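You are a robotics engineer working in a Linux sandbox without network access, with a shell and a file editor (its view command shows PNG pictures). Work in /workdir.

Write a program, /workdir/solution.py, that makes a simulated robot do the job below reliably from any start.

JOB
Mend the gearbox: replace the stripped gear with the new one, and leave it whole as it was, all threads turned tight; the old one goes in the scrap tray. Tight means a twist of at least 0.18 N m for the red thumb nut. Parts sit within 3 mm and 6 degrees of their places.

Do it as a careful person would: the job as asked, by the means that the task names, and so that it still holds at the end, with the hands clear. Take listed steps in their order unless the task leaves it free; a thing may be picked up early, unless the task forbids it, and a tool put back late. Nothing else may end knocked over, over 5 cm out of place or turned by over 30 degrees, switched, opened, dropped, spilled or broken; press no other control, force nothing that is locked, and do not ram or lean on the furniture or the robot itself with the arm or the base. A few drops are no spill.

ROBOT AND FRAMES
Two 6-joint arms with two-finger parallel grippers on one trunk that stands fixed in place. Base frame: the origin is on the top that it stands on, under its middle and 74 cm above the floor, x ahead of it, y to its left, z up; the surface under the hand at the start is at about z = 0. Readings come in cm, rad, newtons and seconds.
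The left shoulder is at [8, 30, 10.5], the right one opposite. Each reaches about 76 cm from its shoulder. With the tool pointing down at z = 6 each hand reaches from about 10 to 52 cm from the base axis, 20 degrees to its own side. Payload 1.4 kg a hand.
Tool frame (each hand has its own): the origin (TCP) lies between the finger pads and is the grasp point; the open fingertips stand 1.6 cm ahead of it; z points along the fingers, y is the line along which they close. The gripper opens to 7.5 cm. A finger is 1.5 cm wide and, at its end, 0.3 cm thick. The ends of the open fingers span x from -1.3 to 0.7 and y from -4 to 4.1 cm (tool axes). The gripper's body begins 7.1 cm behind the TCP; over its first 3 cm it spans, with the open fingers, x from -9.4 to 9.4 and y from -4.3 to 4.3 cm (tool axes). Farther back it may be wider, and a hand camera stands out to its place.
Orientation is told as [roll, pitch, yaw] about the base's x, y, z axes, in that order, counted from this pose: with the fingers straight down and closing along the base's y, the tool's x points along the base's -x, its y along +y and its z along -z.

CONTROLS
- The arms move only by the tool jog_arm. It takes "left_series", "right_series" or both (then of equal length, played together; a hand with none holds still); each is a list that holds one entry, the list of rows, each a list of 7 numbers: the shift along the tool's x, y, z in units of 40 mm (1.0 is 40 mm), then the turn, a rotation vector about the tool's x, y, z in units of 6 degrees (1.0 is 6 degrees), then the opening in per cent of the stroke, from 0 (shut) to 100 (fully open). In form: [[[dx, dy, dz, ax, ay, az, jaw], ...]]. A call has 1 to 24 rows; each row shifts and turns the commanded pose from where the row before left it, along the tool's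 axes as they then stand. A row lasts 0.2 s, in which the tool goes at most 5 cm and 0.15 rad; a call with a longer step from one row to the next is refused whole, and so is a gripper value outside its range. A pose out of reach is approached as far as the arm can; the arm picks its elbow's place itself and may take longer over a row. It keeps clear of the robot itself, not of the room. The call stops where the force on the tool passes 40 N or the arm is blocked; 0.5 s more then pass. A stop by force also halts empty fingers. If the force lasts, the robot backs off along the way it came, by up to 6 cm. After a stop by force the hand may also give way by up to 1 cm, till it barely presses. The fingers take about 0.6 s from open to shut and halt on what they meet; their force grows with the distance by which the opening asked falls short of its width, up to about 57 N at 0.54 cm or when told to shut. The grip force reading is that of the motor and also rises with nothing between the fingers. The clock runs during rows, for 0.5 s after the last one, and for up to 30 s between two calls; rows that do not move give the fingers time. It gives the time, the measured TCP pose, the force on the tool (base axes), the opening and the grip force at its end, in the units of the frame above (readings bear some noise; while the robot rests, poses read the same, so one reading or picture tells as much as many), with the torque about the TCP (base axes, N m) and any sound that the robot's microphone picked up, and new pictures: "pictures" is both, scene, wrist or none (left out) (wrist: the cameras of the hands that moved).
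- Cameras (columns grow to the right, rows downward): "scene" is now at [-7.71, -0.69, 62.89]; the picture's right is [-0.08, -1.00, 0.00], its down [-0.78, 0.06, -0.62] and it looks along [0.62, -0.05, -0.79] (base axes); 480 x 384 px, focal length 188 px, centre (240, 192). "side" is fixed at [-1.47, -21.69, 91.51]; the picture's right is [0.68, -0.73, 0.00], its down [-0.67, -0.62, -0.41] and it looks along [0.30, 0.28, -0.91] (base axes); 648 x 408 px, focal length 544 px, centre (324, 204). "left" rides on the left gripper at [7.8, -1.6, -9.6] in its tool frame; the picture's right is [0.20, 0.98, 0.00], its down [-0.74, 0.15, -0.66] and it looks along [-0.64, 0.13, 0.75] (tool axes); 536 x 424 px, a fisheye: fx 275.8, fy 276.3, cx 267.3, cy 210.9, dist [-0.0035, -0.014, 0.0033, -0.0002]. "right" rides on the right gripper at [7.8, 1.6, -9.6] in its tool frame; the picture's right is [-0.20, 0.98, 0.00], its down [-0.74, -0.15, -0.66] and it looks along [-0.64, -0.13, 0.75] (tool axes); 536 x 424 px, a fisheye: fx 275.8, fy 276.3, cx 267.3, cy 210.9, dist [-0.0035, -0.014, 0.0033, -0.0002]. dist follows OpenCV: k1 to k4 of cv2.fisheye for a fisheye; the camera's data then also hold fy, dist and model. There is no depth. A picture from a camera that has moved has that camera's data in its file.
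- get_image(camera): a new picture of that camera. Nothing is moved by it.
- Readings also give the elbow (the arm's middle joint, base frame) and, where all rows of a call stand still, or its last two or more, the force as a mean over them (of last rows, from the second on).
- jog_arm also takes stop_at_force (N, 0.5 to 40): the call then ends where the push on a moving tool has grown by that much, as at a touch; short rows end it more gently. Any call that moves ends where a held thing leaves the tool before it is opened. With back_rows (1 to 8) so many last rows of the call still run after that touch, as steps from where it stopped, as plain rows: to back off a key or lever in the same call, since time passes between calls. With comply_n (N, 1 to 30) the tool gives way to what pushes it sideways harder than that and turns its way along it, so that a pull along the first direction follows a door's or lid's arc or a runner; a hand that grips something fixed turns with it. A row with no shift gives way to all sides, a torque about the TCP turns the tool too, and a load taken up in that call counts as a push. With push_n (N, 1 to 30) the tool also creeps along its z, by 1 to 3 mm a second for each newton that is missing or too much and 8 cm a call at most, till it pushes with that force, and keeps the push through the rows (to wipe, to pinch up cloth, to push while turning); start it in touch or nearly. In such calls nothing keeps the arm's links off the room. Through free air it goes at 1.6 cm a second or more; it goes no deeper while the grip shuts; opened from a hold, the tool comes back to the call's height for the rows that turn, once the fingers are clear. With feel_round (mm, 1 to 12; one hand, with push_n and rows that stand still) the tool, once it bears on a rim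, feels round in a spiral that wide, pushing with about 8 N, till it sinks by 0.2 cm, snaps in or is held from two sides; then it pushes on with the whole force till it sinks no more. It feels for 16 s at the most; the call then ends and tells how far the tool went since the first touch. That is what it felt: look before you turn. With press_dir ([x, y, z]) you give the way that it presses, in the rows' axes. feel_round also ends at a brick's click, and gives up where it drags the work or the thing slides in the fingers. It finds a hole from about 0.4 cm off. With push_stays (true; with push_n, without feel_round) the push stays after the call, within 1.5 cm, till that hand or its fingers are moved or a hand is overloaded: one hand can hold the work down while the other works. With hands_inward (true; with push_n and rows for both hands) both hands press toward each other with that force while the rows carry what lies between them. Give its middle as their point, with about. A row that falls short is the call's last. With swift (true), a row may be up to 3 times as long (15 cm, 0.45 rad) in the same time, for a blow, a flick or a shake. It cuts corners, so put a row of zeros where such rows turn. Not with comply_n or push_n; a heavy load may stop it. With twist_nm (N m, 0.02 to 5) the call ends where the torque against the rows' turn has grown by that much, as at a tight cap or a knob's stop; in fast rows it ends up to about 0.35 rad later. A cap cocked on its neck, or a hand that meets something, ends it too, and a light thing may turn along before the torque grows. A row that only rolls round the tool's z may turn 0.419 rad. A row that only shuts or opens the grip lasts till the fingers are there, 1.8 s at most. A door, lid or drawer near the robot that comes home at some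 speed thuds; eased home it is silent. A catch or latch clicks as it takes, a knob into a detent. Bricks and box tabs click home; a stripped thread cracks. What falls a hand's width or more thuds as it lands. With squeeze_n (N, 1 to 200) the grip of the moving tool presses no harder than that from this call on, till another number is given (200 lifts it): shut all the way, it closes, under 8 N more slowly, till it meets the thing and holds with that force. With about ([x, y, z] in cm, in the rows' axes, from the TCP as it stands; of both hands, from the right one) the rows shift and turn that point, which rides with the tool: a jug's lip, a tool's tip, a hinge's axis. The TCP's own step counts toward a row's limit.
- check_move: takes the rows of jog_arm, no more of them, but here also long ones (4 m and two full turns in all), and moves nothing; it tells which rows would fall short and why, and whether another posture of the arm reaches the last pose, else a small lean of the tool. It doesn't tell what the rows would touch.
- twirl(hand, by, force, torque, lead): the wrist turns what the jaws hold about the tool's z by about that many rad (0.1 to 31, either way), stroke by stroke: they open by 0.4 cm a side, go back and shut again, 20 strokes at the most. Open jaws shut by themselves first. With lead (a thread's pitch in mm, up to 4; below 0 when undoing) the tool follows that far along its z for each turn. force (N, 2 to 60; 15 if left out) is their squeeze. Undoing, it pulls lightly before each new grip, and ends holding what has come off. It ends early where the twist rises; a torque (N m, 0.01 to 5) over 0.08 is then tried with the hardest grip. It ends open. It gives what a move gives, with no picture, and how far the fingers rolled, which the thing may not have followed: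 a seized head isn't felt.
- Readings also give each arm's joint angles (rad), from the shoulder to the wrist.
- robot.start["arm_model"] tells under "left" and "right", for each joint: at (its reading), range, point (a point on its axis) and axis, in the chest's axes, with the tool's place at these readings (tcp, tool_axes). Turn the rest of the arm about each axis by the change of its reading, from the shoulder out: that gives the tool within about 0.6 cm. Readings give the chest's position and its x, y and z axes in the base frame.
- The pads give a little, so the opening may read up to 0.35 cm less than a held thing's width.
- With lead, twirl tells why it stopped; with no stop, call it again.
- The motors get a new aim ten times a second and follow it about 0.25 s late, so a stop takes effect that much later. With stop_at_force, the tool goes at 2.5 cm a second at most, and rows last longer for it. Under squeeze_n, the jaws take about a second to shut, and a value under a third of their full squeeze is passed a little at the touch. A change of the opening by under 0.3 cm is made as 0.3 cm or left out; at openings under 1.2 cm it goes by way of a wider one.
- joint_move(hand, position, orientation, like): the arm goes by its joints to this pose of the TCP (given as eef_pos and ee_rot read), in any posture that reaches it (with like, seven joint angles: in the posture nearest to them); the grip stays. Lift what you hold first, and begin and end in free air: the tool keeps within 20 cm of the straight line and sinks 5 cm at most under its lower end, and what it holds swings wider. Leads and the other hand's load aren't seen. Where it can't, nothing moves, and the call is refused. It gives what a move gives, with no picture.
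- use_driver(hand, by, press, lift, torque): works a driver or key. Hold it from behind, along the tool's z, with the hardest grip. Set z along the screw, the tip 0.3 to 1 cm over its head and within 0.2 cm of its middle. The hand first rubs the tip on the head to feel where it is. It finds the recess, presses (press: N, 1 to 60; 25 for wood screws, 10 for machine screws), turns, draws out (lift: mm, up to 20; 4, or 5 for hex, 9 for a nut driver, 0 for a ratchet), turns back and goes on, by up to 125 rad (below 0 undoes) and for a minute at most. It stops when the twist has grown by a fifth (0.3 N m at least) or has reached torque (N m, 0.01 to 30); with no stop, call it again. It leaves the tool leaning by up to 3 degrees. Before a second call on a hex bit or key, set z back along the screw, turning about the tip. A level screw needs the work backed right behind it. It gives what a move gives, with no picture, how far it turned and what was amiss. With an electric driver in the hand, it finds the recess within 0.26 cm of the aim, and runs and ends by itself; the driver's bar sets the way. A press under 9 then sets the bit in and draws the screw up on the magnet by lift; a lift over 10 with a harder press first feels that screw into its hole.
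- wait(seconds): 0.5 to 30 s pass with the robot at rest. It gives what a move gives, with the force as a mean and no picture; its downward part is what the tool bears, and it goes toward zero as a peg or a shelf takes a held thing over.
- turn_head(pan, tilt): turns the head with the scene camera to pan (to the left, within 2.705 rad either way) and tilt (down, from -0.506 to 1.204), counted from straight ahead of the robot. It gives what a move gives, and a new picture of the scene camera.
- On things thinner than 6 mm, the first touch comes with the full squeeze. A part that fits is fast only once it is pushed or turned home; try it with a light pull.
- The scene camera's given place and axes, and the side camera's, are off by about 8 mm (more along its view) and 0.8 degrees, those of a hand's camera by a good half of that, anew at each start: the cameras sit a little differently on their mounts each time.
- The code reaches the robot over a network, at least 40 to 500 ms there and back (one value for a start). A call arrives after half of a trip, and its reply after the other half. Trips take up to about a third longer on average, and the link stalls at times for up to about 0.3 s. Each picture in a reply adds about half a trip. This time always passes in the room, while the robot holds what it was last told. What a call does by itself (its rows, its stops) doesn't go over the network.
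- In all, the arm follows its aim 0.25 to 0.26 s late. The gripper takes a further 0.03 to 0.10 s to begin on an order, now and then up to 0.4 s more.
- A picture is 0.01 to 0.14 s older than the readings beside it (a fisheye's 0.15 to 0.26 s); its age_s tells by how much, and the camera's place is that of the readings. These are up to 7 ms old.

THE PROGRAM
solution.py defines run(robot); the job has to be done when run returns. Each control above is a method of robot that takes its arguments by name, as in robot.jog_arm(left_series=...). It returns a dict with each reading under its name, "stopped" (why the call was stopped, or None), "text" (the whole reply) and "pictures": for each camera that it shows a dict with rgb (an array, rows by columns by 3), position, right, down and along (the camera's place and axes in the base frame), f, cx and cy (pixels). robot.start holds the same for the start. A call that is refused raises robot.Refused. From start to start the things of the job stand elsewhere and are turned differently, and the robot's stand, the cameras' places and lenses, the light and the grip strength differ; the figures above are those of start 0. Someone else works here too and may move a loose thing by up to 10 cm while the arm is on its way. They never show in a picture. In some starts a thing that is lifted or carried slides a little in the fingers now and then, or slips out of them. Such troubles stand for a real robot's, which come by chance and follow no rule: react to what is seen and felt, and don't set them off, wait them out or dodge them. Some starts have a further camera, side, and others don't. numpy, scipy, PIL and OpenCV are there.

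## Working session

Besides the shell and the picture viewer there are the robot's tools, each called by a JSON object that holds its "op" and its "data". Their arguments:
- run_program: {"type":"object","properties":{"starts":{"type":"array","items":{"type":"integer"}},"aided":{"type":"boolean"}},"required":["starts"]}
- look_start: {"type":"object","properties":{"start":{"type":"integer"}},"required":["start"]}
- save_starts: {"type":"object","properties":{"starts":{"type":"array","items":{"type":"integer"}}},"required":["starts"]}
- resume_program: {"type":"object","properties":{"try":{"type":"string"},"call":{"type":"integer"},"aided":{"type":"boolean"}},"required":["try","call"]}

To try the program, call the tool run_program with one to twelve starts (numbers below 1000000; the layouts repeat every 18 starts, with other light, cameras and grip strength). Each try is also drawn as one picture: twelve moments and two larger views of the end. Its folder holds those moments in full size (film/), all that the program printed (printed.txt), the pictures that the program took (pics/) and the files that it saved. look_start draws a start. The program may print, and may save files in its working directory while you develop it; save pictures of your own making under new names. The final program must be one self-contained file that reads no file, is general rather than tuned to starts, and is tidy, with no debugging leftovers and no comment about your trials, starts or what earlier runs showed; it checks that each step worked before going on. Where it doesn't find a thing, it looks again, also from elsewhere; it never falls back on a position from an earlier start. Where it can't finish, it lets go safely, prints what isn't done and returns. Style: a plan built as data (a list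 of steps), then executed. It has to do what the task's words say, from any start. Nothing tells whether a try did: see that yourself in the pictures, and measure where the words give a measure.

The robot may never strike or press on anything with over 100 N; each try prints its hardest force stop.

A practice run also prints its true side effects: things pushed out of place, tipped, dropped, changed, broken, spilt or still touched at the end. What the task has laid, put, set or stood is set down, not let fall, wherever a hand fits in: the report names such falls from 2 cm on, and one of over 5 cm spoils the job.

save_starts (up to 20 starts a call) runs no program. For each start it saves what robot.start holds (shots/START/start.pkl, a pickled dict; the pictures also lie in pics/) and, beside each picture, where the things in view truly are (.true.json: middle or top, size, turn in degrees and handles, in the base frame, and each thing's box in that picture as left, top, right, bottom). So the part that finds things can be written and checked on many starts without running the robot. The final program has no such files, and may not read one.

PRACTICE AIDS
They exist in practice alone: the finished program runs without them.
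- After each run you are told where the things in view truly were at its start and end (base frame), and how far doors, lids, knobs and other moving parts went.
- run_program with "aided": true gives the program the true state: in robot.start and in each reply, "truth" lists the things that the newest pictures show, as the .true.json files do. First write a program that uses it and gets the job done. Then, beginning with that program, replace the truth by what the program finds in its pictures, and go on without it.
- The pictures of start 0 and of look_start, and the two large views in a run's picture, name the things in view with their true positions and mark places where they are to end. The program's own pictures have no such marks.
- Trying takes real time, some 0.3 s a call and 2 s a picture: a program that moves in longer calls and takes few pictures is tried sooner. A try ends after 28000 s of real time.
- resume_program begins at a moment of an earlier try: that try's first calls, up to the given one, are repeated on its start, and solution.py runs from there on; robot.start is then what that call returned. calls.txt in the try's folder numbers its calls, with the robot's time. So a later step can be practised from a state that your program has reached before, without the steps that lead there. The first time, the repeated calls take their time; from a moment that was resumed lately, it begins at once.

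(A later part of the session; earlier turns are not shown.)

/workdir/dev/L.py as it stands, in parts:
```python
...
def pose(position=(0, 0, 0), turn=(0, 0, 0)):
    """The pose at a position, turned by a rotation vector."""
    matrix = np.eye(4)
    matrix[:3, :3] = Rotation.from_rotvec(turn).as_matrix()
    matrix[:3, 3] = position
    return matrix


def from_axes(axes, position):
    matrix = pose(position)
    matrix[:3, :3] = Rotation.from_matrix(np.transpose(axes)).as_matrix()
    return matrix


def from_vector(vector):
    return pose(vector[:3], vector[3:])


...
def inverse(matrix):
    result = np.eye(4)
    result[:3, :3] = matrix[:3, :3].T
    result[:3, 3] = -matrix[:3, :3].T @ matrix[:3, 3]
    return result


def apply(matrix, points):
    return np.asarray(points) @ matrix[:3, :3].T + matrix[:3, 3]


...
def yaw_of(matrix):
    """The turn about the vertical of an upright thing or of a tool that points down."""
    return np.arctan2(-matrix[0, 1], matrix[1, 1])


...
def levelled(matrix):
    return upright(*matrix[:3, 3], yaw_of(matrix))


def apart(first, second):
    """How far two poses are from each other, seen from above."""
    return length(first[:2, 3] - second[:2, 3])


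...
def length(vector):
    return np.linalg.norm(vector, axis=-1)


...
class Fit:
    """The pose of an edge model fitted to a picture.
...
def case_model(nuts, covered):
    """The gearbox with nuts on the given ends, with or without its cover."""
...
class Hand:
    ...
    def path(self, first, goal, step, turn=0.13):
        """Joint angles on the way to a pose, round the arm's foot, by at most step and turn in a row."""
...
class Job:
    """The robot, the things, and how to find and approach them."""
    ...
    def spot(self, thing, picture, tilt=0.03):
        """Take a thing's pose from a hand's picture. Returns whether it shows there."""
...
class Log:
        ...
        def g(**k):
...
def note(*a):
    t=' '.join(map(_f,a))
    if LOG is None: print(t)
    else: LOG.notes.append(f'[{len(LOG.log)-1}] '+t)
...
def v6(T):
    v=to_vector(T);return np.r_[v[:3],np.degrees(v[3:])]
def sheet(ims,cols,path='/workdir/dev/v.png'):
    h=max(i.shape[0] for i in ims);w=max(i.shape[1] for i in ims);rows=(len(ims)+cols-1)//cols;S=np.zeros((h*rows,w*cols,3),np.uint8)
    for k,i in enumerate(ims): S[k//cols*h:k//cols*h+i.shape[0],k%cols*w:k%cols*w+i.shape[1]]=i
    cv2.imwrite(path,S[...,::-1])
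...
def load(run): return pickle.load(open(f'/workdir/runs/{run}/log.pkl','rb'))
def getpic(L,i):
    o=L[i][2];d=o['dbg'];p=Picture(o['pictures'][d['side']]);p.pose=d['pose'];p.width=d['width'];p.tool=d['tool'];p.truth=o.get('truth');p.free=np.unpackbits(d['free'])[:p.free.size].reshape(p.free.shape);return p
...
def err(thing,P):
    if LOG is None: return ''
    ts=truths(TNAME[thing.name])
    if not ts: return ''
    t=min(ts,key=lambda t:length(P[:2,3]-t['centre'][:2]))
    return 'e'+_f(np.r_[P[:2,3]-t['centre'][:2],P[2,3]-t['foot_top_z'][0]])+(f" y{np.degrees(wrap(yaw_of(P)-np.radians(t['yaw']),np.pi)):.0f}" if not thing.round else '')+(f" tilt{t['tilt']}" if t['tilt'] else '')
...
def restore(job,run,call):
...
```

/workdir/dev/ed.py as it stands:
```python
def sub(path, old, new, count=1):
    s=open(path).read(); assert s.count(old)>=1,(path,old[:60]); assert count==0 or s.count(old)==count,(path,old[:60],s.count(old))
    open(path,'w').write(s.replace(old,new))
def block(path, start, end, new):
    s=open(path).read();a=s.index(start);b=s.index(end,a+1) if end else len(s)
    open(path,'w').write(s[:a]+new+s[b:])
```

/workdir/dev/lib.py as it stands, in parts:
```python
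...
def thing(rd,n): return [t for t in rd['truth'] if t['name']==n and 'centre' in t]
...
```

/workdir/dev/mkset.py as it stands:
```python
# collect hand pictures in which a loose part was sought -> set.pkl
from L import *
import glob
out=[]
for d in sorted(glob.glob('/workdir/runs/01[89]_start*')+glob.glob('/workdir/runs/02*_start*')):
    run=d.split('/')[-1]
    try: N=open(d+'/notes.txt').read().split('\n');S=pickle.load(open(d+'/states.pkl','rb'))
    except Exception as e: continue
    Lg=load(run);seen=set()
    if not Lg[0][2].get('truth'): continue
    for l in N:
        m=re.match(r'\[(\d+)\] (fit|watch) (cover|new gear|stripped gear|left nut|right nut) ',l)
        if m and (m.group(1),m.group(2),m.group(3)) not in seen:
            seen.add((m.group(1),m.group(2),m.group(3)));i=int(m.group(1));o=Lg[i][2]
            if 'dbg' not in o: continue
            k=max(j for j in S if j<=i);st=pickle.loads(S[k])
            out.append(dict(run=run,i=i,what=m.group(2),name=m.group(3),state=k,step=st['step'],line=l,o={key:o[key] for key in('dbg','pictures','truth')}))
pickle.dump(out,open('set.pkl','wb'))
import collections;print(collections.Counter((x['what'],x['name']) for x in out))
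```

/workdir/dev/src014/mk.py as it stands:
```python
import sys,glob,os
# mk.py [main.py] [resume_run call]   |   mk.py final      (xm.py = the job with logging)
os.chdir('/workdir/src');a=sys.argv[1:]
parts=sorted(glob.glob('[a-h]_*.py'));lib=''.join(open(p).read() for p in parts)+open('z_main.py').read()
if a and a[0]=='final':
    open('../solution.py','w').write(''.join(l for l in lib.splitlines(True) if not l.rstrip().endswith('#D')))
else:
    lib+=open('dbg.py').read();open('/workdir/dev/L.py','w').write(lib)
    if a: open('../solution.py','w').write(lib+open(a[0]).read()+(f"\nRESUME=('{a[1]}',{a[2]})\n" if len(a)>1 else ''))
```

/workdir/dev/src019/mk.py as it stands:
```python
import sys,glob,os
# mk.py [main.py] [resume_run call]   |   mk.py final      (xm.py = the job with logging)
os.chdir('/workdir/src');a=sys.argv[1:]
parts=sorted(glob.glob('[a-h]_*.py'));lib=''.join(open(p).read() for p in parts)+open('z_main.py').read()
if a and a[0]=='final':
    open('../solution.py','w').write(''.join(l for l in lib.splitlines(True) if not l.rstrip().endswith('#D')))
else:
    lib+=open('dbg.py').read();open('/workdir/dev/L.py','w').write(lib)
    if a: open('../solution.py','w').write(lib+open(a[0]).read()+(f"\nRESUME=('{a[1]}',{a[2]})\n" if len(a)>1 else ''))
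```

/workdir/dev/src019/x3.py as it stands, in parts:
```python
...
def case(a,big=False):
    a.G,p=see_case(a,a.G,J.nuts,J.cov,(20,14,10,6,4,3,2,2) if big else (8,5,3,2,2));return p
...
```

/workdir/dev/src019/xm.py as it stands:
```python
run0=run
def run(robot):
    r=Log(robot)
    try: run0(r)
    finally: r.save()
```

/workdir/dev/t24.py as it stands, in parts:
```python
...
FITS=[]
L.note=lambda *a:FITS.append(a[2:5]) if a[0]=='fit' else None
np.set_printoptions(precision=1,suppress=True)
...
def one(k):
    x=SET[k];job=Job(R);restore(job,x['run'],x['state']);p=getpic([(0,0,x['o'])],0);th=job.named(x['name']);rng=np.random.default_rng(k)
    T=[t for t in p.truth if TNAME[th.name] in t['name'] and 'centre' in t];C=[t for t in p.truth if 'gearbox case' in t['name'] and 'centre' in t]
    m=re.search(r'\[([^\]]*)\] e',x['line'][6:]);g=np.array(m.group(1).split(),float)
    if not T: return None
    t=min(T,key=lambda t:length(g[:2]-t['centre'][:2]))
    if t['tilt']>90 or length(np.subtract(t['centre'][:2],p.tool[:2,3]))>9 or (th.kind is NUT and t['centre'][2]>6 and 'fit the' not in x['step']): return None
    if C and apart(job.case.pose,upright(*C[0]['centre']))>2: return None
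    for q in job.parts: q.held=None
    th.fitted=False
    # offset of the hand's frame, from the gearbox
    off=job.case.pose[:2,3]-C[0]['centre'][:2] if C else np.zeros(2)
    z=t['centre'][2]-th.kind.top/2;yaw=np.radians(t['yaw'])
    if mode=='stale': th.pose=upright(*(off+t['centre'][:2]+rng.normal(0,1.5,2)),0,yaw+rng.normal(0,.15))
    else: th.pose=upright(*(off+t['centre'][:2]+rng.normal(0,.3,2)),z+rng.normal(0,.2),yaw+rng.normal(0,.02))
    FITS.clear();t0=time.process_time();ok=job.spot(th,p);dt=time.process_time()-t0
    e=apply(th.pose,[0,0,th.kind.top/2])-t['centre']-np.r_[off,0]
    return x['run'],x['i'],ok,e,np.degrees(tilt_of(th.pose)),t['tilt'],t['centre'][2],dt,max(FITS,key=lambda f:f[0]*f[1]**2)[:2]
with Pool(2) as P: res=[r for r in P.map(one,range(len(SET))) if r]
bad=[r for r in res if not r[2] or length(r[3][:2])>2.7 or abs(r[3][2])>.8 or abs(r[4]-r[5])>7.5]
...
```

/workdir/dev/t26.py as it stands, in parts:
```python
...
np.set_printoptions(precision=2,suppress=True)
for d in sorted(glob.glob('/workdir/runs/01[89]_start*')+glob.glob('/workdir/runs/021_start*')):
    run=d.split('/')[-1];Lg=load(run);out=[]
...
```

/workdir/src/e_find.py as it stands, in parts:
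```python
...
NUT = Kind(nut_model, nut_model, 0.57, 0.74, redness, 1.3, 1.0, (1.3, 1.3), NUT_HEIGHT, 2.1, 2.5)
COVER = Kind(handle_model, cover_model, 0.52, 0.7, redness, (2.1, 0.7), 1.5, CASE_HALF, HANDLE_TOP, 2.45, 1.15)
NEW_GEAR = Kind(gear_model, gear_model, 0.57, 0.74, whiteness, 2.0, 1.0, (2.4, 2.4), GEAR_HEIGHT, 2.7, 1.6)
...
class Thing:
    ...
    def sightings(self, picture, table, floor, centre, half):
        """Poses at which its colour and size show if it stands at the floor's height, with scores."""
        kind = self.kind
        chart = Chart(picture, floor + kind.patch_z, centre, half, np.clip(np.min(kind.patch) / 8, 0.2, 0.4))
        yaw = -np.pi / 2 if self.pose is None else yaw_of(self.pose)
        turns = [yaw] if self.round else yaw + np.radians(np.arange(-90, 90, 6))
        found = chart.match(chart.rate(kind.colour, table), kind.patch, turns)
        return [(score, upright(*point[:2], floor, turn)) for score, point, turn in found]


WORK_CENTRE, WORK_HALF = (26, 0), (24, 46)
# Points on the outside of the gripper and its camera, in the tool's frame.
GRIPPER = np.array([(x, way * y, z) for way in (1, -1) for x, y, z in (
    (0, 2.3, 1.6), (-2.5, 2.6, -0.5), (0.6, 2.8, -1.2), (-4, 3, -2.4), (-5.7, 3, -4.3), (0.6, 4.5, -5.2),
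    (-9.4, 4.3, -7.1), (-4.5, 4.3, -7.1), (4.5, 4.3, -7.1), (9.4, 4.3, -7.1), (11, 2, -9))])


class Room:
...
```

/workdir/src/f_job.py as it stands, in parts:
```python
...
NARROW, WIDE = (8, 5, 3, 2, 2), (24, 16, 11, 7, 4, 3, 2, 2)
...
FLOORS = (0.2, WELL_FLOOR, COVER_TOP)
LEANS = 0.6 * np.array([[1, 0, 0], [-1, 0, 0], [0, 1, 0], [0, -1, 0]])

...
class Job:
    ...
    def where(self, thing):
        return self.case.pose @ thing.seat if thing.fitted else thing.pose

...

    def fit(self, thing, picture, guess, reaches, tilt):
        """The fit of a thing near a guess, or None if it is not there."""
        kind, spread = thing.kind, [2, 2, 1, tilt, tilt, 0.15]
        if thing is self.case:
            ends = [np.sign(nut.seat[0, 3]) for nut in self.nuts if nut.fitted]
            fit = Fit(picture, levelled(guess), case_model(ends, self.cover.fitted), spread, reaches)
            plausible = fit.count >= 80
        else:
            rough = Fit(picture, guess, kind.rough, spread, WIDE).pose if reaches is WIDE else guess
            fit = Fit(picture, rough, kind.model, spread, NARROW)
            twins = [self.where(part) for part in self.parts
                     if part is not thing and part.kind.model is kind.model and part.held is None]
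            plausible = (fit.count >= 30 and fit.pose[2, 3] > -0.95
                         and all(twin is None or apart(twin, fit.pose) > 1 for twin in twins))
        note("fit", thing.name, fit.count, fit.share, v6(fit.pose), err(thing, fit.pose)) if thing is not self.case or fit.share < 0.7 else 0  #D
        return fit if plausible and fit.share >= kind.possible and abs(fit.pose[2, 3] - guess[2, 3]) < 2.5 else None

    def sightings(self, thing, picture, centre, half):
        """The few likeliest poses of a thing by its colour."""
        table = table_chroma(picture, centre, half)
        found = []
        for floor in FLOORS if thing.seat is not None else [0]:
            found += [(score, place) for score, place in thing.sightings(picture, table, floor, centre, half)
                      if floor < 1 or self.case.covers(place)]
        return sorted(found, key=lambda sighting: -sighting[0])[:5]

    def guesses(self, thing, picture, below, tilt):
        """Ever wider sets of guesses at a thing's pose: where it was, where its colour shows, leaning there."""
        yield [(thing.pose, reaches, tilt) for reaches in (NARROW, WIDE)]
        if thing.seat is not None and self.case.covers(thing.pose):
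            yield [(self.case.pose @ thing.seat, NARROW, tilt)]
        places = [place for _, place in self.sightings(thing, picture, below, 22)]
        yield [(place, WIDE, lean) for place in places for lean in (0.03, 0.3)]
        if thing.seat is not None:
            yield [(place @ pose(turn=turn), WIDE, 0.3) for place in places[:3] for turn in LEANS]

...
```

{"op": "run_program", "data": {"starts": [9,10,16,4], "aided": true}}

```text
start 9: the program ran to its end; ended at 1066 s after 577 calls; force stops 0; side effects: none; picture: runs/022_start9/film.png
truly, at the start (base frame, cm): gearbox case middle [19.2, -4.1, 3.2], turned -111.0 degrees; small gear middle [20.9, 0.4, 3.9], turned -111.0 degrees; large gear middle [17.9, -7.6, 3.9], turned -111.0 degrees; new gear middle [25.8, -27.3, 1.6], turned -81.0 degrees; gearbox cover middle [19.2, -4.1, 6.4], turned -111.0 degrees; red thumb nut middle [22.2, 3.8, 6.4], turned -111.0 degrees; red thumb nut middle [16.2, -11.9, 6.4], turned -111.0 degrees; stripped gear middle [19.7, -3.0, 3.9], turned -103.0 degrees; scrap tray top [29.2, 16.9, 0.4], turned -90.0 degrees; blue spares tray middle [29.9, -33.2, 0.5], turned -89.0 degrees; scrap tray middle [29.2, 16.9, 1.6], turned -90.0 degrees; green plug middle [26.0, 43.2, 0.7], turned 180.0 degrees; blue plug middle [20.7, 43.4, 0.7], turned -180.0 degrees; yellow plug middle [15.5, 43.2, 0.7], turned 180.0 degrees; gearbox leaflet middle [57.2, 0.3, 13.3], turned -93.0 degrees; shirt basket middle [34.0, -63.2, 4.0], turned 180.0 degrees
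truly, at the end (base frame, cm): gearbox case middle [19.1, -4.1, 3.2], turned -111.0 degrees; small gear middle [20.8, 0.4, 3.9], turned -111.0 degrees; large gear middle [17.7, -7.5, 3.9], turned -111.0 degrees; new gear middle [25.8, -27.3, 1.6], turned -81.0 degrees; gearbox cover middle [19.1, -4.1, 6.4], turned -111.0 degrees; red thumb nut middle [16.5, 15.0, 0.7], turned 139.0 degrees; red thumb nut middle [35.1, -27.3, 1.1], turned -178.0 degrees; stripped gear middle [19.6, -3.0, 3.9], turned -103.0 degrees; scrap tray top [29.2, 16.9, 0.4], turned -90.0 degrees; blue spares tray middle [29.9, -33.2, 0.5], turned -89.0 degrees; green plug middle [26.0, 43.2, 0.7], turned 180.0 degrees; scrap tray middle [29.2, 16.9, 1.6], turned -90.0 degrees; blue plug middle [20.7, 43.4, 0.7], turned -180.0 degrees; yellow plug middle [15.5, 43.2, 0.7], turned 180.0 degrees; teal club t-shirt middle [33.1, -64.2, 3.9], its own corners (two of the hem, then the upper outer ends) [[41.2, -64.7, 0.6], [33.6, -66.5, 0.5], [31.5, -54.4, 0.5], [39.2, -71.5, 0.7]], the middle of its top edge [23.9, -58.9, 0.6], 17% lying open; shirt basket middle [34.0, -63.2, 4.0], turned 180.0 degrees

start 10: the program ran to its end; ended at 1029 s after 606 calls; force stops 0; side effects: none; picture: runs/022_start10/film.png
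truly, at the start (base frame, cm): gearbox case middle [28.5, -3.9, 3.2], turned -108.0 degrees; small gear middle [30.0, 0.6, 3.9], turned -108.0 degrees; large gear middle [27.4, -7.4, 3.9], turned -108.0 degrees; new gear middle [24.5, -29.7, 1.6], turned -78.0 degrees; gearbox cover middle [28.5, -3.9, 6.4], turned -108.0 degrees; red thumb nut middle [31.2, 4.1, 6.4], turned -108.0 degrees; red thumb nut middle [25.9, -11.9, 6.4], turned -108.0 degrees; stripped gear middle [29.0, -2.9, 3.9], turned -100.0 degrees; scrap tray top [23.6, 21.1, 0.4], turned -72.0 degrees; blue spares tray middle [28.9, -35.4, 0.5], turned -86.0 degrees; scrap tray middle [23.6, 21.1, 1.6], turned -72.0 degrees; green plug middle [26.0, 43.2, 0.7], turned 180.0 degrees; blue plug middle [20.7, 43.4, 0.7], turned -180.0 degrees; gearbox leaflet middle [52.1, 4.7, 13.3], turned -95.0 degrees; shirt basket middle [34.0, -63.2, 4.0], turned 180.0 degrees; teal club t-shirt middle [33.1, -64.2, 3.9], its own corners (two of the hem, then the upper outer ends) [[41.2, -64.7, 0.6], [33.6, -66.5, 0.5], [31.5, -54.4, 0.5], [39.2, -71.5, 0.7]], the middle of its top edge [23.9, -58.9, 0.6], 17% lying open
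truly, at the end (base frame, cm): gearbox case middle [28.6, -3.9, 3.2], turned -108.0 degrees; small gear middle [30.1, 0.6, 3.9], turned -108.0 degrees; large gear middle [27.4, -7.4, 3.9], turned -108.0 degrees; new gear middle [24.5, -29.7, 1.6], turned -78.0 degrees; gearbox cover middle [28.6, -4.0, 6.4], turned -108.0 degrees; red thumb nut middle [36.6, 13.5, 0.7], turned 132.0 degrees; red thumb nut middle [32.6, -28.1, 1.1], turned -160.0 degrees; stripped gear middle [29.1, -2.9, 3.9], turned -100.0 degrees; scrap tray top [23.6, 21.1, 0.4], turned -72.0 degrees; blue spares tray middle [28.9, -35.4, 0.5], turned -86.0 degrees; scrap tray middle [23.6, 21.1, 1.6], turned -72.0 degrees; green plug middle [26.0, 43.2, 0.7], turned 180.0 degrees; blue plug middle [20.7, 43.4, 0.7], turned -180.0 degrees; shirt basket middle [34.0, -63.2, 4.0], turned 180.0 degrees; teal club t-shirt middle [33.1, -64.2, 3.9], its own corners (two of the hem, then the upper outer ends) [[41.2, -64.7, 0.6], [33.6, -66.5, 0.5], [31.5, -54.4, 0.5], [39.2, -71.5, 0.7]], the middle of its top edge [23.9, -58.9, 0.6], 17% lying open; gearbox leaflet middle [52.1, 4.7, 13.3], turned -95.0 degrees

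start 16: the program ran to its end; ended at 1681 s after 757 calls; force stops 0; side effects: none; picture: runs/022_start16/film.png
truly, at the start (base frame, cm): gearbox case middle [12.4, -7.7, 3.2], turned -94.0 degrees; small gear middle [12.7, -2.9, 3.9], turned -94.0 degrees; large gear middle [12.2, -11.4, 3.9], turned -94.0 degrees; new gear middle [24.6, -28.1, 1.6], turned -78.0 degrees; gearbox cover middle [12.4, -7.7, 6.4], turned -94.0 degrees; red thumb nut middle [13.0, 0.7, 6.4], turned -94.0 degrees; red thumb nut middle [11.9, -16.1, 6.4], turned -94.0 degrees; stripped gear middle [12.6, -6.5, 3.9], turned -85.0 degrees; scrap tray top [25.8, 17.1, 0.4], turned -101.0 degrees; blue spares tray middle [29.1, -33.8, 0.5], turned -86.0 degrees; scrap tray middle [25.8, 17.1, 1.6], turned -101.0 degrees; green plug middle [26.0, 43.2, 0.7], turned 180.0 degrees; blue plug middle [20.7, 43.4, 0.7], turned -180.0 degrees; gearbox leaflet middle [55.5, 7.1, 13.3], turned -107.0 degrees; shirt basket middle [34.0, -63.2, 4.0], turned 180.0 degrees; teal club t-shirt middle [33.1, -64.2, 3.9], its own corners (two of the hem, then the upper outer ends) [[41.2, -64.7, 0.6], [33.6, -66.5, 0.5], [31.5, -54.4, 0.5], [39.2, -71.5, 0.7]], the middle of its top edge [23.9, -58.9, 0.6], 17% lying open
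truly, at the end (base frame, cm): gearbox case middle [12.4, -7.7, 3.2], turned -94.0 degrees; small gear middle [12.7, -2.9, 3.9], turned -94.0 degrees; large gear middle [12.1, -11.4, 3.9], turned -94.0 degrees; new gear middle [24.6, -28.1, 1.6], turned -78.0 degrees; gearbox cover middle [19.3, -7.4, 3.5], turned -94.0 degrees; red thumb nut middle [12.2, 10.3, 0.7], turned 172.0 degrees; red thumb nut middle [33.5, -33.5, 1.1], turned -77.0 degrees; stripped gear middle [12.6, -6.5, 3.9], turned -86.0 degrees; scrap tray top [25.8, 17.1, 0.4], turned -101.0 degrees; blue spares tray middle [29.1, -33.8, 0.5], turned -86.0 degrees; scrap tray middle [25.8, 17.1, 1.6], turned -101.0 degrees; green plug middle [26.0, 43.2, 0.7], turned 180.0 degrees; blue plug middle [20.7, 43.4, 0.7], turned -180.0 degrees; teal club t-shirt middle [33.1, -64.2, 3.9], its own corners (two of the hem, then the upper outer ends) [[41.2, -64.7, 0.6], [33.6, -66.5, 0.5], [31.5, -54.4, 0.5], [39.2, -71.5, 0.7]], the middle of its top edge [23.9, -58.9, 0.6], 17% lying open; shirt basket middle [34.0, -63.2, 4.0], turned 180.0 degrees; gearbox leaflet middle [55.5, 7.1, 13.3], turned -107.0 degrees
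Stopped the cover does not stay where it is seen

start 4: the program ran to its end; ended at 1001 s after 577 calls; force stops 0; side effects: none; picture: runs/022_start4/film.png
truly, at the start (base frame, cm): gearbox case middle [23.7, -2.3, 3.2], turned -147.0 degrees; small gear middle [27.7, 0.4, 3.9], turned -147.0 degrees; large gear middle [20.6, -4.3, 3.9], turned -147.0 degrees; new gear middle [26.6, -27.4, 1.6], turned -91.0 degrees; gearbox cover middle [23.7, -2.3, 6.4], turned -147.0 degrees; red thumb nut middle [30.7, 2.4, 6.4], turned -147.0 degrees; red thumb nut middle [16.7, -6.9, 6.4], turned -147.0 degrees; stripped gear middle [24.8, -1.7, 3.9], turned -138.0 degrees; scrap tray top [26.4, 18.9, 0.4], turned -100.0 degrees; blue spares tray middle [29.6, -33.9, 0.5], turned -99.0 degrees; scrap tray middle [26.4, 18.9, 1.6], turned -100.0 degrees; green plug middle [26.0, 43.2, 0.7], turned 180.0 degrees; gearbox leaflet middle [55.0, -9.9, 13.3], turned -96.0 degrees; blue plug middle [20.7, 43.4, 0.7], turned -180.0 degrees; shirt basket middle [34.0, -63.2, 4.0], turned 180.0 degrees; teal club t-shirt middle [33.1, -64.2, 3.9], its own corners (two of the hem, then the upper outer ends) [[41.2, -64.7, 0.6], [33.6, -66.5, 0.5], [31.5, -54.4, 0.5], [39.2, -71.5, 0.7]], the middle of its top edge [23.9, -58.9, 0.6], 17% lying open
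truly, at the end (base frame, cm): gearbox case middle [23.7, -2.3, 3.2], turned -147.0 degrees; small gear middle [27.7, 0.4, 3.9], turned -147.0 degrees; large gear middle [20.7, -4.3, 3.9], turned -147.0 degrees; new gear middle [26.6, -27.4, 1.6], turned -91.0 degrees; gearbox cover middle [23.8, -2.3, 6.4], turned -147.0 degrees; red thumb nut middle [40.0, 16.2, 0.7], turned 89.0 degrees; red thumb nut middle [31.9, -34.6, 1.1], turned 109.0 degrees; stripped gear middle [24.8, -1.8, 3.9], turned -138.0 degrees; scrap tray top [26.4, 18.9, 0.4], turned -100.0 degrees; blue spares tray middle [29.6, -33.9, 0.5], turned -99.0 degrees; scrap tray middle [26.4, 18.9, 1.6], turned -100.0 degrees; green plug middle [26.0, 43.2, 0.7], turned 180.0 degrees; blue plug middle [20.7, 43.4, 0.7], turned -180.0 degrees; gearbox leaflet middle [55.0, -9.9, 13.3], turned -96.0 degrees; teal club t-shirt middle [33.1, -64.2, 3.9], its own corners (two of the hem, then the upper outer ends) [[41.2, -64.7, 0.6], [33.6, -66.5, 0.5], [31.5, -54.4, 0.5], [39.2, -71.5, 0.7]], the middle of its top edge [23.9, -58.9, 0.6], 17% lying open; shirt basket middle [34.0, -63.2, 4.0], turned 180.0 degrees
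```

```bash
cd /workdir && for s in 9 10 4 16; do echo "--- $s"; grep "DROP\|TROUB\|STOP" runs/022_start$s/notes.txt | sed 's/gearbox c//g; s/\]\] \[\[.*//' | grep -v "dropped by" | cut -c1-130; done; n=$(grep DROP runs/022_start16/notes.txt | tail -1 | sed 's/\].*//; s/\[//'); awk -F'[][]' -v n=$n '$2>=n' runs/022_start16/notes.txt | awk '!/ fit / || $5>.5' | grep -v settle | cut -c1-140 | head -40
```

```text
--- 9
[257] DROP [21.62 -4.00 8.39] [[ [27.60 -6.70 2.30] -111.00 19
[307] DROP [27.58 -4.41 8.42] [[ [28.10 -4.60 2.30] -111.00 20
[374] DROP [25.22 -4.19 8.44] [[ [26.50 -4.30 3.50] -111.00 46
[427] DROP [29.91 -4.88 8.22] [[ [29.60 -5.00 1.20] -108.00 0
[484] DROP [22.51 -4.01 8.24] [[ [27.20 -5.70 2.40] -111.00 22
[533] DROP [25.50 -4.19 8.28] [[ [28.10 -4.70 2.30] -111.00 20
--- 10
[250] DROP [22.65 -2.08 8.35] [[ [21.20 0.40 2.40] -108.00 21
[298] DROP [18.02 -1.38 8.30] [[ [18.40 -0.80 1.20] -107.00 0
[367] DROP [24.23 -2.74 8.47] [[ [22.50 -1.70 3.60] -108.00 51
[419] DROP [26.84 -3.83 8.46] [[ [22.10 -1.70 3.50] -108.00 47
[437] TROUBLE the cover is not where it was
[501] DROP [20.94 -1.88 8.42] [[ [20.50 -1.40 2.40] -108.00 20
[552] DROP [26.45 -3.73 8.40] [[ [20.70 -2.30 2.50] -108.00 22
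--- 4
[263] DROP [28.98 -5.52 8.18] [[ [29.80 -7.90 2.50] -147.00 22
[315] DROP [32.08 -8.96 8.72] [[ [31.80 -10.00 2.30] -159.00 12
[377] DROP [31.47 -8.47 8.63] [[ [31.10 -9.80 1.20] -152.00 0
[425] DROP [31.97 -9.12 8.58] [[ [31.70 -10.10 2.30] -158.00 12
[488] DROP [28.39 -5.20 8.53] [[ [28.80 -8.60 2.40] -147.00 22
[535] DROP [25.67 -2.77 8.62] [[ [28.50 -8.50 2.50] -147.00 23
--- 16
[263] DROP [16.31 -6.44 8.40] [[ [19.30 -7.40 3.50] -94.00 47
[338] TROUBLE the cover does not stay where it is seen
[407] TROUBLE the cover does not stay where it is seen
[476] TROUBLE the cover does not stay where it is seen
[545] TROUBLE the cover does not stay where it is seen
[626] TROUBLE the cover does not stay where it is seen
[695] TROUBLE the cover does not stay where it is seen
[756] TROUBLE the cover does not stay where it is seen
[263] DROP [16.31 -6.44 8.40] [[gearbox c [19.30 -7.40 3.50] -94.00 47]] [[gearbox c [12.40 -7.70 3.20] -94.00 0]]
[265] TROUBLE dropped by the harness
[265] == lift the cover off
[267] choose right [16.38 -6.40 2.45] 86.70 0.32 -0.35
[270] seek cover [16.38 -6.40 0.00]
[271] choose right [16.38 -6.40 12.00] 60.00 0.06 0.05
[274] fit cover 168 0.66 [19.25 -7.03 2.72 -36.86 38.65 -89.14] e[-0.05 0.37 2.72] y-2 tilt47
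[274] fit cover 167 0.65 [19.25 -7.03 2.72 -36.87 38.63 -89.19] e[-0.05 0.37 2.72] y-2 tilt47
[276] seek cover [21.40 -7.00 0.20]
[277] choose right [21.40 -7.00 12.00] -0.00 0.01 0.81
[280] fit cover 103 0.52 [12.98 -7.45 4.93 0.98 3.23 -93.85] e[-6.32 -0.05 4.93] y0 tilt47
[281] choose right [12.99 -7.45 7.37] 86.15 0.28 -0.24
[284] fit cover 194 0.82 [19.22 -6.87 2.83 -36.01 38.58 -88.42] e[-0.08 0.53 2.83] y-0 tilt47
[284] fit cover 193 0.82 [19.22 -6.87 2.83 -36.03 38.57 -88.45] e[-0.08 0.53 2.83] y-0 tilt47
[284] seek cover [12.99 -7.45 4.92]
[285] choose right [12.99 -7.45 12.00] 90.00 0.41 -0.30
[288] fit cover 208 0.82 [19.24 -6.97 2.85 -36.24 38.80 -88.60] e[-0.06 0.43 2.85] y-1 tilt47
[288] fit cover 208 0.82 [19.24 -6.97 2.85 -36.25 38.80 -88.60] e[-0.06 0.43 2.85] y-1 tilt47
[290] seek cover [21.40 -7.00 0.20]
[291] choose right [21.40 -7.00 12.00] -0.00 0.01 0.81
[294] seek cover [18.60 -6.60 5.70]
[295] choose right [18.60 -6.60 12.00] 60.00 0.08 -0.02
[298] seek cover [34.80 -33.40 0.20]
[299] choose right [34.80 -33.40 12.00] -30.00 0.02 0.31
[302] seek cover [22.00 -12.00 0.00]
[303] choose right [22.00 -12.00 12.00] -0.00 0.00 0.67
[306] fit cover 83 0.79 [13.03 -7.24 4.78 -1.53 -0.20 -94.55] e[-6.27 0.16 4.78] y-1 tilt47
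[306] fit cover 83 0.79 [13.03 -7.24 4.78 -1.53 -0.20 -94.55] e[-6.27 0.16 4.78] y-1 tilt47
[307] choose right [13.03 -7.31 7.17] 85.56 0.28 -0.23
[310] fit cover 196 0.83 [19.20 -6.87 2.79 -36.15 38.62 -88.45] e[-0.10 0.53 2.79] y-1 tilt47
[310] fit cover 196 0.83 [19.20 -6.87 2.79 -36.18 38.61 -88.47] e[-0.10 0.53 2.79] y-1 tilt47
[310] seek cover [13.03 -7.31 4.72]
[311] choose right [13.03 -7.31 12.00] 90.00 0.41 -0.30
[314] fit cover 205 0.83 [19.20 -6.95 2.83 -36.21 38.83 -88.28] e[-0.10 0.45 2.83] y-0 tilt47
[314] fit cover 205 0.83 [19.20 -6.95 2.83 -36.21 38.83 -88.27] e[-0.10 0.45 2.83] y-0 tilt47
[316] seek cover [21.40 -7.00 0.20]
[317] choose right [21.40 -7.00 12.00] -0.00 0.01 0.81
[320] fit cover 102 0.52 [13.01 -7.46 4.91 0.88 3.17 -93.85] e[-6.29 -0.06 4.91] y0 tilt47
[320] fit cover 102 0.52 [13.01 -7.46 4.91 0.90 3.17 -93.85] e[-6.29 -0.06 4.91] y0 tilt47
[320] seek cover [18.60 -6.60 5.70]
```

```bash
cd /workdir && python3 - <<'E'
import sys;sys.path.insert(0,'/workdir/dev')
from ed import *
block('src/f_job.py','    def fit(self','    def sightings(self','''    def fit(self, thing, picture, guess, reaches, tilt):
        """The fit of a thing near a guess, or None if it is not there."""
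        kind, spread = thing.kind, [2, 2, 1, tilt, tilt, 0.15]
        if thing is self.case:
            ends = [np.sign(nut.seat[0, 3]) for nut in self.nuts if nut.fitted]
            fit = Fit(picture, levelled(guess), case_model(ends, self.cover.fitted), spread, reaches)
            plausible = fit.count >= 80 and abs(fit.pose[2, 3]) < 2.5
        else:
            rough = Fit(picture, guess, kind.rough, spread, WIDE).pose if reaches is WIDE else guess
            fit = Fit(picture, rough, kind.model, spread, NARROW)
            core = Fit(picture, fit.pose, kind.rough, [0.05, 0.05, 0.05, 0.005, 0.005, 0.005], NARROW[-1:])
            twins = [self.where(part) for part in self.parts
                     if part is not thing and part.kind.model is kind.model and part.held is None]
            plausible = (core.count >= 30 and core.share >= 0.4 and -0.95 < fit.pose[2, 3] < 8
                         and all(twin is None or apart(twin, fit.pose) > 1 for twin in twins))
        note("fit", thing.name, fit.count, fit.share, v6(fit.pose), err(thing, fit.pose), "" if thing is self.case else f"c{core.count}/{core.share:.2f}") if thing is not self.case or fit.share < 0.7 else 0  #D
        return fit if plausible and fit.share >= kind.possible else None

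''')
sub('dev/t24.py',"FITS.append(a[2:5])","FITS.append(a[2:7])")
sub('dev/t24.py',"max(FITS,key=lambda f:f[0]*f[1]**2)[:2]\n","max(FITS,key=lambda f:f[0]*f[1]**2)[:2],[(f[1],int(f[4][1:].split('/')[0]),float(f[4].split('/')[1]),length(apply(from_vector(np.r_[f[2][:3],np.radians(f[2][3:])]),[0,0,th.kind.top/2])-t['centre']-np.r_[off,0])) for f in FITS if f[1]>=th.kind.possible]\n")
open('dev/t24.py','a').write("A=np.array([f for r in res for f in r[9]]);g=A[A[:,3]<1.5];print('core of true',np.percentile(g[:,1],[0,2,10]),np.percentile(g[:,2]*100,[0,2,10]),'false',[tuple(np.round(x,2).tolist()) for x in A[A[:,3]>2.8]][:25])\n")
E
python3 src/mk.py; cd dev; python3 mkset.py; export OMP_NUM_THREADS=1 OPENBLAS_NUM_THREADS=1; timeout 560 python3 t24.py cover stale
```

```text
Counter({('fit', 'cover'): 341, ('watch', 'cover'): 142, ('fit', 'right nut'): 104, ('fit', 'left nut'): 91, ('fit', 'new gear'): 79, ('watch', 'right nut'): 66, ('watch', 'left nut'): 63, ('watch', 'new gear'): 36, ('fit', 'stripped gear'): 26, ('watch', 'stripped gear'): 16})
cover stale 333 missed 52 wrong 1 cpu [2.  2.8] z err [-0.3 -0.1  0.1  0.1  0.3]
   020_start9 441 False [ 0.5  0.7 -1.2] tilt 0/21 z 2.4 174/0.30
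   020_start9 450 False [-1.5  2.4 -1.2] tilt 0/21 z 2.4 179/0.44
   021_start7 463 False [ 0.4  1.4 -1.4] tilt 0/23 z 2.5 92/0.32
   022_start10 381 False [ 2.7  0.9 -2.5] tilt 0/51 z 3.6 118/0.42
   022_start10 426 True [-0.1  0.2 -0.4] tilt 36/47 z 3.5 116/0.53
   022_start10 437 False [ 1.   0.1 -2.4] tilt 0/47 z 3.5 121/0.47
   022_start10 605 False [ 1.8  0.4 -5.2] tilt 0/0 z 6.4 156/0.47
   022_start16 270 False [-0.7  1.6 -2.4] tilt 0/47 z 3.5 102/0.41
   022_start16 280 False [-0.4 -0.4 -2.4] tilt 0/47 z 3.5 117/0.39
   022_start16 294 False [ 1.   0.2 -2.4] tilt 0/47 z 3.5 123/0.41
   022_start16 298 False [-0.6  1.8 -2.4] tilt 0/47 z 3.5 95/0.29
   022_start16 306 False [-0.7  2.2 -2.4] tilt 0/47 z 3.5 129/0.34
   022_start16 320 False [ 0.7  1.6 -2.4] tilt 0/47 z 3.5 119/0.38
   022_start16 324 False [-0.1  0.9 -2.4] tilt 0/47 z 3.5 94/0.30
low 126 count [145.  169.  201.5] share [59.4 77.4 80.8 86. ]
high 44 count [142.  152.  170.5] share [55.3 63.  69.1 74.1]
tilted 110 count [137.  182.9 203.5] share [52.5 71.4 79.3 82.3]
core of true [43.  55.5 64. ] [40.  47.5 58. ] false [(0.52, 10.0, 0.14, 7.51), (0.52, 11.0, 0.17, 7.5), (0.52, 19.0, 0.06, 7.17)]
```

```bash
cd /workdir && sed -i 's/core.share >= 0.4/core.share >= 0.3/' src/f_job.py && python3 src/mk.py && cd dev && cat > t25.py <<'E'
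from L import *
import sys
np.set_printoptions(precision=2,suppress=True)
class R: start=pickle.load(open('/workdir/shots/0/start.pkl','rb'))
ims=[]
for a in sys.argv[1:]:
    run,i=a.split(':');i=int(i);Lg=load(run);p=getpic(Lg,i);job=Job(R);S=pickle.load(open(f'/workdir/runs/{run}/states.pkl','rb'));restore(job,run,max(j for j in S if j<=i))
    ims.append(p.rgb[:330:,60:480])
    print(a,[(round(float(s),2),q[:3,3].round(1).tolist(),round(np.degrees(yaw_of(q)))) for s,q in job.sightings(job.cover,p,p.pose[:2,3]+8*p.pose[:2,2],22)][:3],[(t['centre'],t['yaw']) for t in p.truth if t['name']=='gearbox cover'])
sheet(ims,3)
E
python3 t25.py 022_start10:381 022_start10:437 022_start10:605 022_start16:270 022_start16:280 022_start16:294
```

```text
022_start10:381 [(0.46, [25.7, -2.1, 0.2], -161), (0.11, [33.7, 12.3, 0.2], -95)] [([22.5, -1.7, 3.6], -108.0)]
022_start10:437 [(0.5, [25.3, -0.7, 0.2], -113), (0.24, [32.9, 11.3, 0.2], -137), (0.15, [27.7, 6.9, 2.7], -167)] [([22.1, -1.7, 3.5], -108.0)]
022_start10:605 [(0.9, [28.1, -4.7, 5.7], -105), (0.87, [29.1, -2.9, 2.7], -105), (0.82, [35.5, 12.3, 0.2], -111)] [([28.6, -4.0, 6.4], -108.0)]
022_start16:270 [(0.92, [21.0, -6.2, 0.2], -99), (0.2, [20.8, 10.6, 0.2], -105)] [([19.3, -7.4, 3.5], -94.0)]
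022_start16:280 [(0.95, [20.7, -7.0, 0.2], -93), (0.79, [18.7, -7.0, 5.7], -99), (0.79, [18.7, -6.8, 5.7], -99)] [([19.3, -7.4, 3.5], -94.0)]
022_start16:294 [(0.94, [20.7, -7.3, 0.2], -93), (0.79, [18.7, -7.1, 5.7], -99), (0.79, [18.7, -6.9, 5.7], -99)] [([19.3, -7.4, 3.5], -94.0)]
```

View /workdir/dev/v.png

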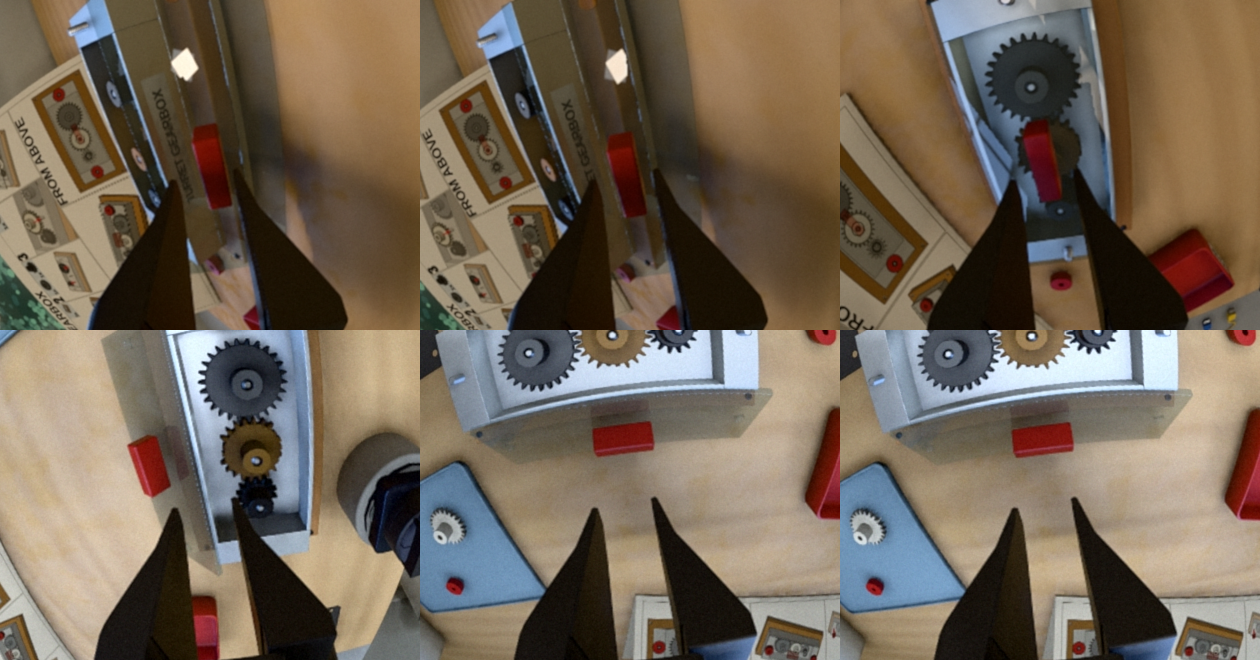

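```bash
cd /workdir && python3 - <<'E'
import sys;sys.path.insert(0,'/workdir/dev')
from ed import *
sub('src/e_find.py','cover_model, 0.52, 0.7,','cover_model, 0.42, 0.7,')
sub('src/e_find.py','''for score, point, turn in found]

''','''for score, point, turn in found]

    def leaning(self, place, turn, picture):
        """A sighted pose, tipped and slid along the line of sight until its low edge is on the table."""
        patch, eye = np.array([0, 0, self.kind.patch_z]), picture.pose[:3, 3]
        axes, sight = (place @ pose(turn=turn))[:3, :3], apply(place, patch) - eye
        height = np.abs(axes[2]) @ [*self.kind.half, self.kind.patch_z]
        return from_axes(axes.T, eye + sight * (height - eye[2]) / sight[2] - axes @ patch)

''')
sub('src/f_job.py','''LEANS = 0.6 * np.array([[1, 0, 0], [-1, 0, 0], [0, 1, 0], [0, -1, 0]])''','''LEANS = [way * np.array(turn) for turn in ((0.38, 0, 0), (0.82, 0, 0), (0, 0.3, 0)) for way in (1, -1)]''')
sub('src/f_job.py','''[(place @ pose(turn=turn), WIDE, 0.3) for''','''[(thing.leaning(place, turn, picture), WIDE, 0.3) for''')
E
python3 src/mk.py; grep -h "seated cover" -B3 runs/022_start*/notes.txt | grep "fit cover" | awk '{print $5}' | sort | head -8 | tr '\n' ' '; cd dev; export OMP_NUM_THREADS=1 OPENBLAS_NUM_THREADS=1; timeout 570 python3 t24.py cover stale
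```

```text
0.12 0.18 0.18 0.19 0.28 0.28 0.28 0.28 cover stale 333 missed 2 wrong 0 cpu [2.1 3. ] z err [-0.3 -0.1  0.1  0.1  0.3]
   020_start9 450 False [-1.5  2.4 -1.2] tilt 0/21 z 2.4 179/0.44
   022_start10 381 False [ 2.7  0.9 -2.5] tilt 0/51 z 3.6 118/0.42
low 126 count [136.  168.5 201.5] share [58.8 77.4 80.8 86. ]
high 45 count [142. 152. 170.] share [45.2 63.  69.4 73.9]
tilted 160 count [119.  183.9 205. ] share [45.6 65.6 70.7 80. ]
core of true [12. 54. 63.] [ 0. 46. 58.] false [(0.44, 79.0, 0.76, 24.24), (0.49, 53.0, 0.18, 3.29), (0.42, 34.0, 0.16, 3.43), (0.42, 11.0, 0.06, 7.84), (0.45, 78.0, 0.74, 21.09), (0.44, 76.0, 0.68, 20.7), (0.43, 42.0, 0.77, 15.39), (0.44, 29.0, 0.13, 8.31), (0.43, 57.0, 0.45, 17.36), (0.44, 41.0, 0.68, 18.0), (0.46, 52.0, 0.65, 15.74), (0.46, 54.0, 0.62, 15.79), (0.46, 54.0, 0.62, 15.74), (0.45, 44.0, 0.71, 16.89), (0.45, 51.0, 0.73, 17.09), (0.45, 41.0, 0.7, 16.79), (0.52, 10.0, 0.14, 7.51), (0.47, 47.0, 0.67, 18.35), (0.52, 11.0, 0.17, 7.5), (0.43, 50.0, 0.73, 17.08), (0.44, 46.0, 0.76, 16.14), (0.48, 41.0, 0.68, 15.8), (0.46, 48.0, 0.72, 15.77), (0.45, 50.0, 0.76, 16.47), (0.42, 47.0, 0.76, 15.87)]
```

```bash
cd /workdir/dev && cat > t27.py <<'E'
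# cover on its seat: share of the full model from the seat guess, in check_seated pictures
from L import *
import L,glob
L.note=lambda *a:None
class R: start=pickle.load(open('/workdir/shots/0/start.pkl','rb'))
out=[]
for d in sorted(glob.glob('/workdir/runs/01[89]_start*')+glob.glob('/workdir/runs/02*_start*')):
    run=d.split('/')[-1];idx=[int(l[1:l.index(']')]) for l in open(d+'/notes.txt') if 'seated cover' in l]
    if not idx: continue
    Lg=load(run);S=pickle.load(open(d+'/states.pkl','rb'))
    for i in idx:
        job=Job(R);later=[j for j in S if j>=i]
        restore(job,run,min(later) if later else max(S));p=getpic(Lg,i);job.cover.fitted=False;job.cover.held=None
        job.spot(job.case,p);g=job.case.pose@job.cover.seat
        fs=[Fit(p,g,cover_model,[2,2,1,.03,.03,.15],NARROW),Fit(p,Fit(p,g,handle_model,[2,2,1,.03,.03,.15],WIDE).pose,cover_model,[2,2,1,.03,.03,.15],NARROW)]
        job.cover.pose=g;ok=job.spot(job.cover,p);off=(inverse(g)@job.cover.pose)[:3,3]
        out.append((round(max(f.share for f in fs),2),run[-11:],i,ok,off.round(2).tolist()))
print(len(out),*sorted(out)[:8],sep='\n');o=np.array([x[4] for x in out]);print(np.abs(o).max(0),o[:,2].max())
E
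python3 t27.py
```

```text
34
(np.float64(0.57), '019_start3', 349, True, [0.1, 0.05, -0.02])
(np.float64(0.59), '020_start9', 496, True, [0.03, -0.05, 0.1])
(np.float64(0.61), '021_start13', 559, True, [0.07, 0.06, -0.19])
(np.float64(0.61), '022_start9', 464, True, [0.03, -0.05, 0.11])
(np.float64(0.63), '019_start5', 372, True, [-0.03, 0.0, -0.02])
(np.float64(0.63), '022_start9', 576, True, [0.01, 0.03, -0.08])
(np.float64(0.64), '022_start9', 353, True, [0.09, -0.04, 0.1])
(np.float64(0.65), '021_start9', 349, True, [0.09, -0.05, 0.08])
[0.2  0.12 0.21] 0.18
```

```bash
cd /workdir && sed -i 's/cover_model, 0.42, 0.7,/cover_model, 0.5, 0.7,/' src/e_find.py && python3 src/mk.py xm.py && rm -rf dev/src023 && cp -r src dev/src023
```

```text
(no output)
```

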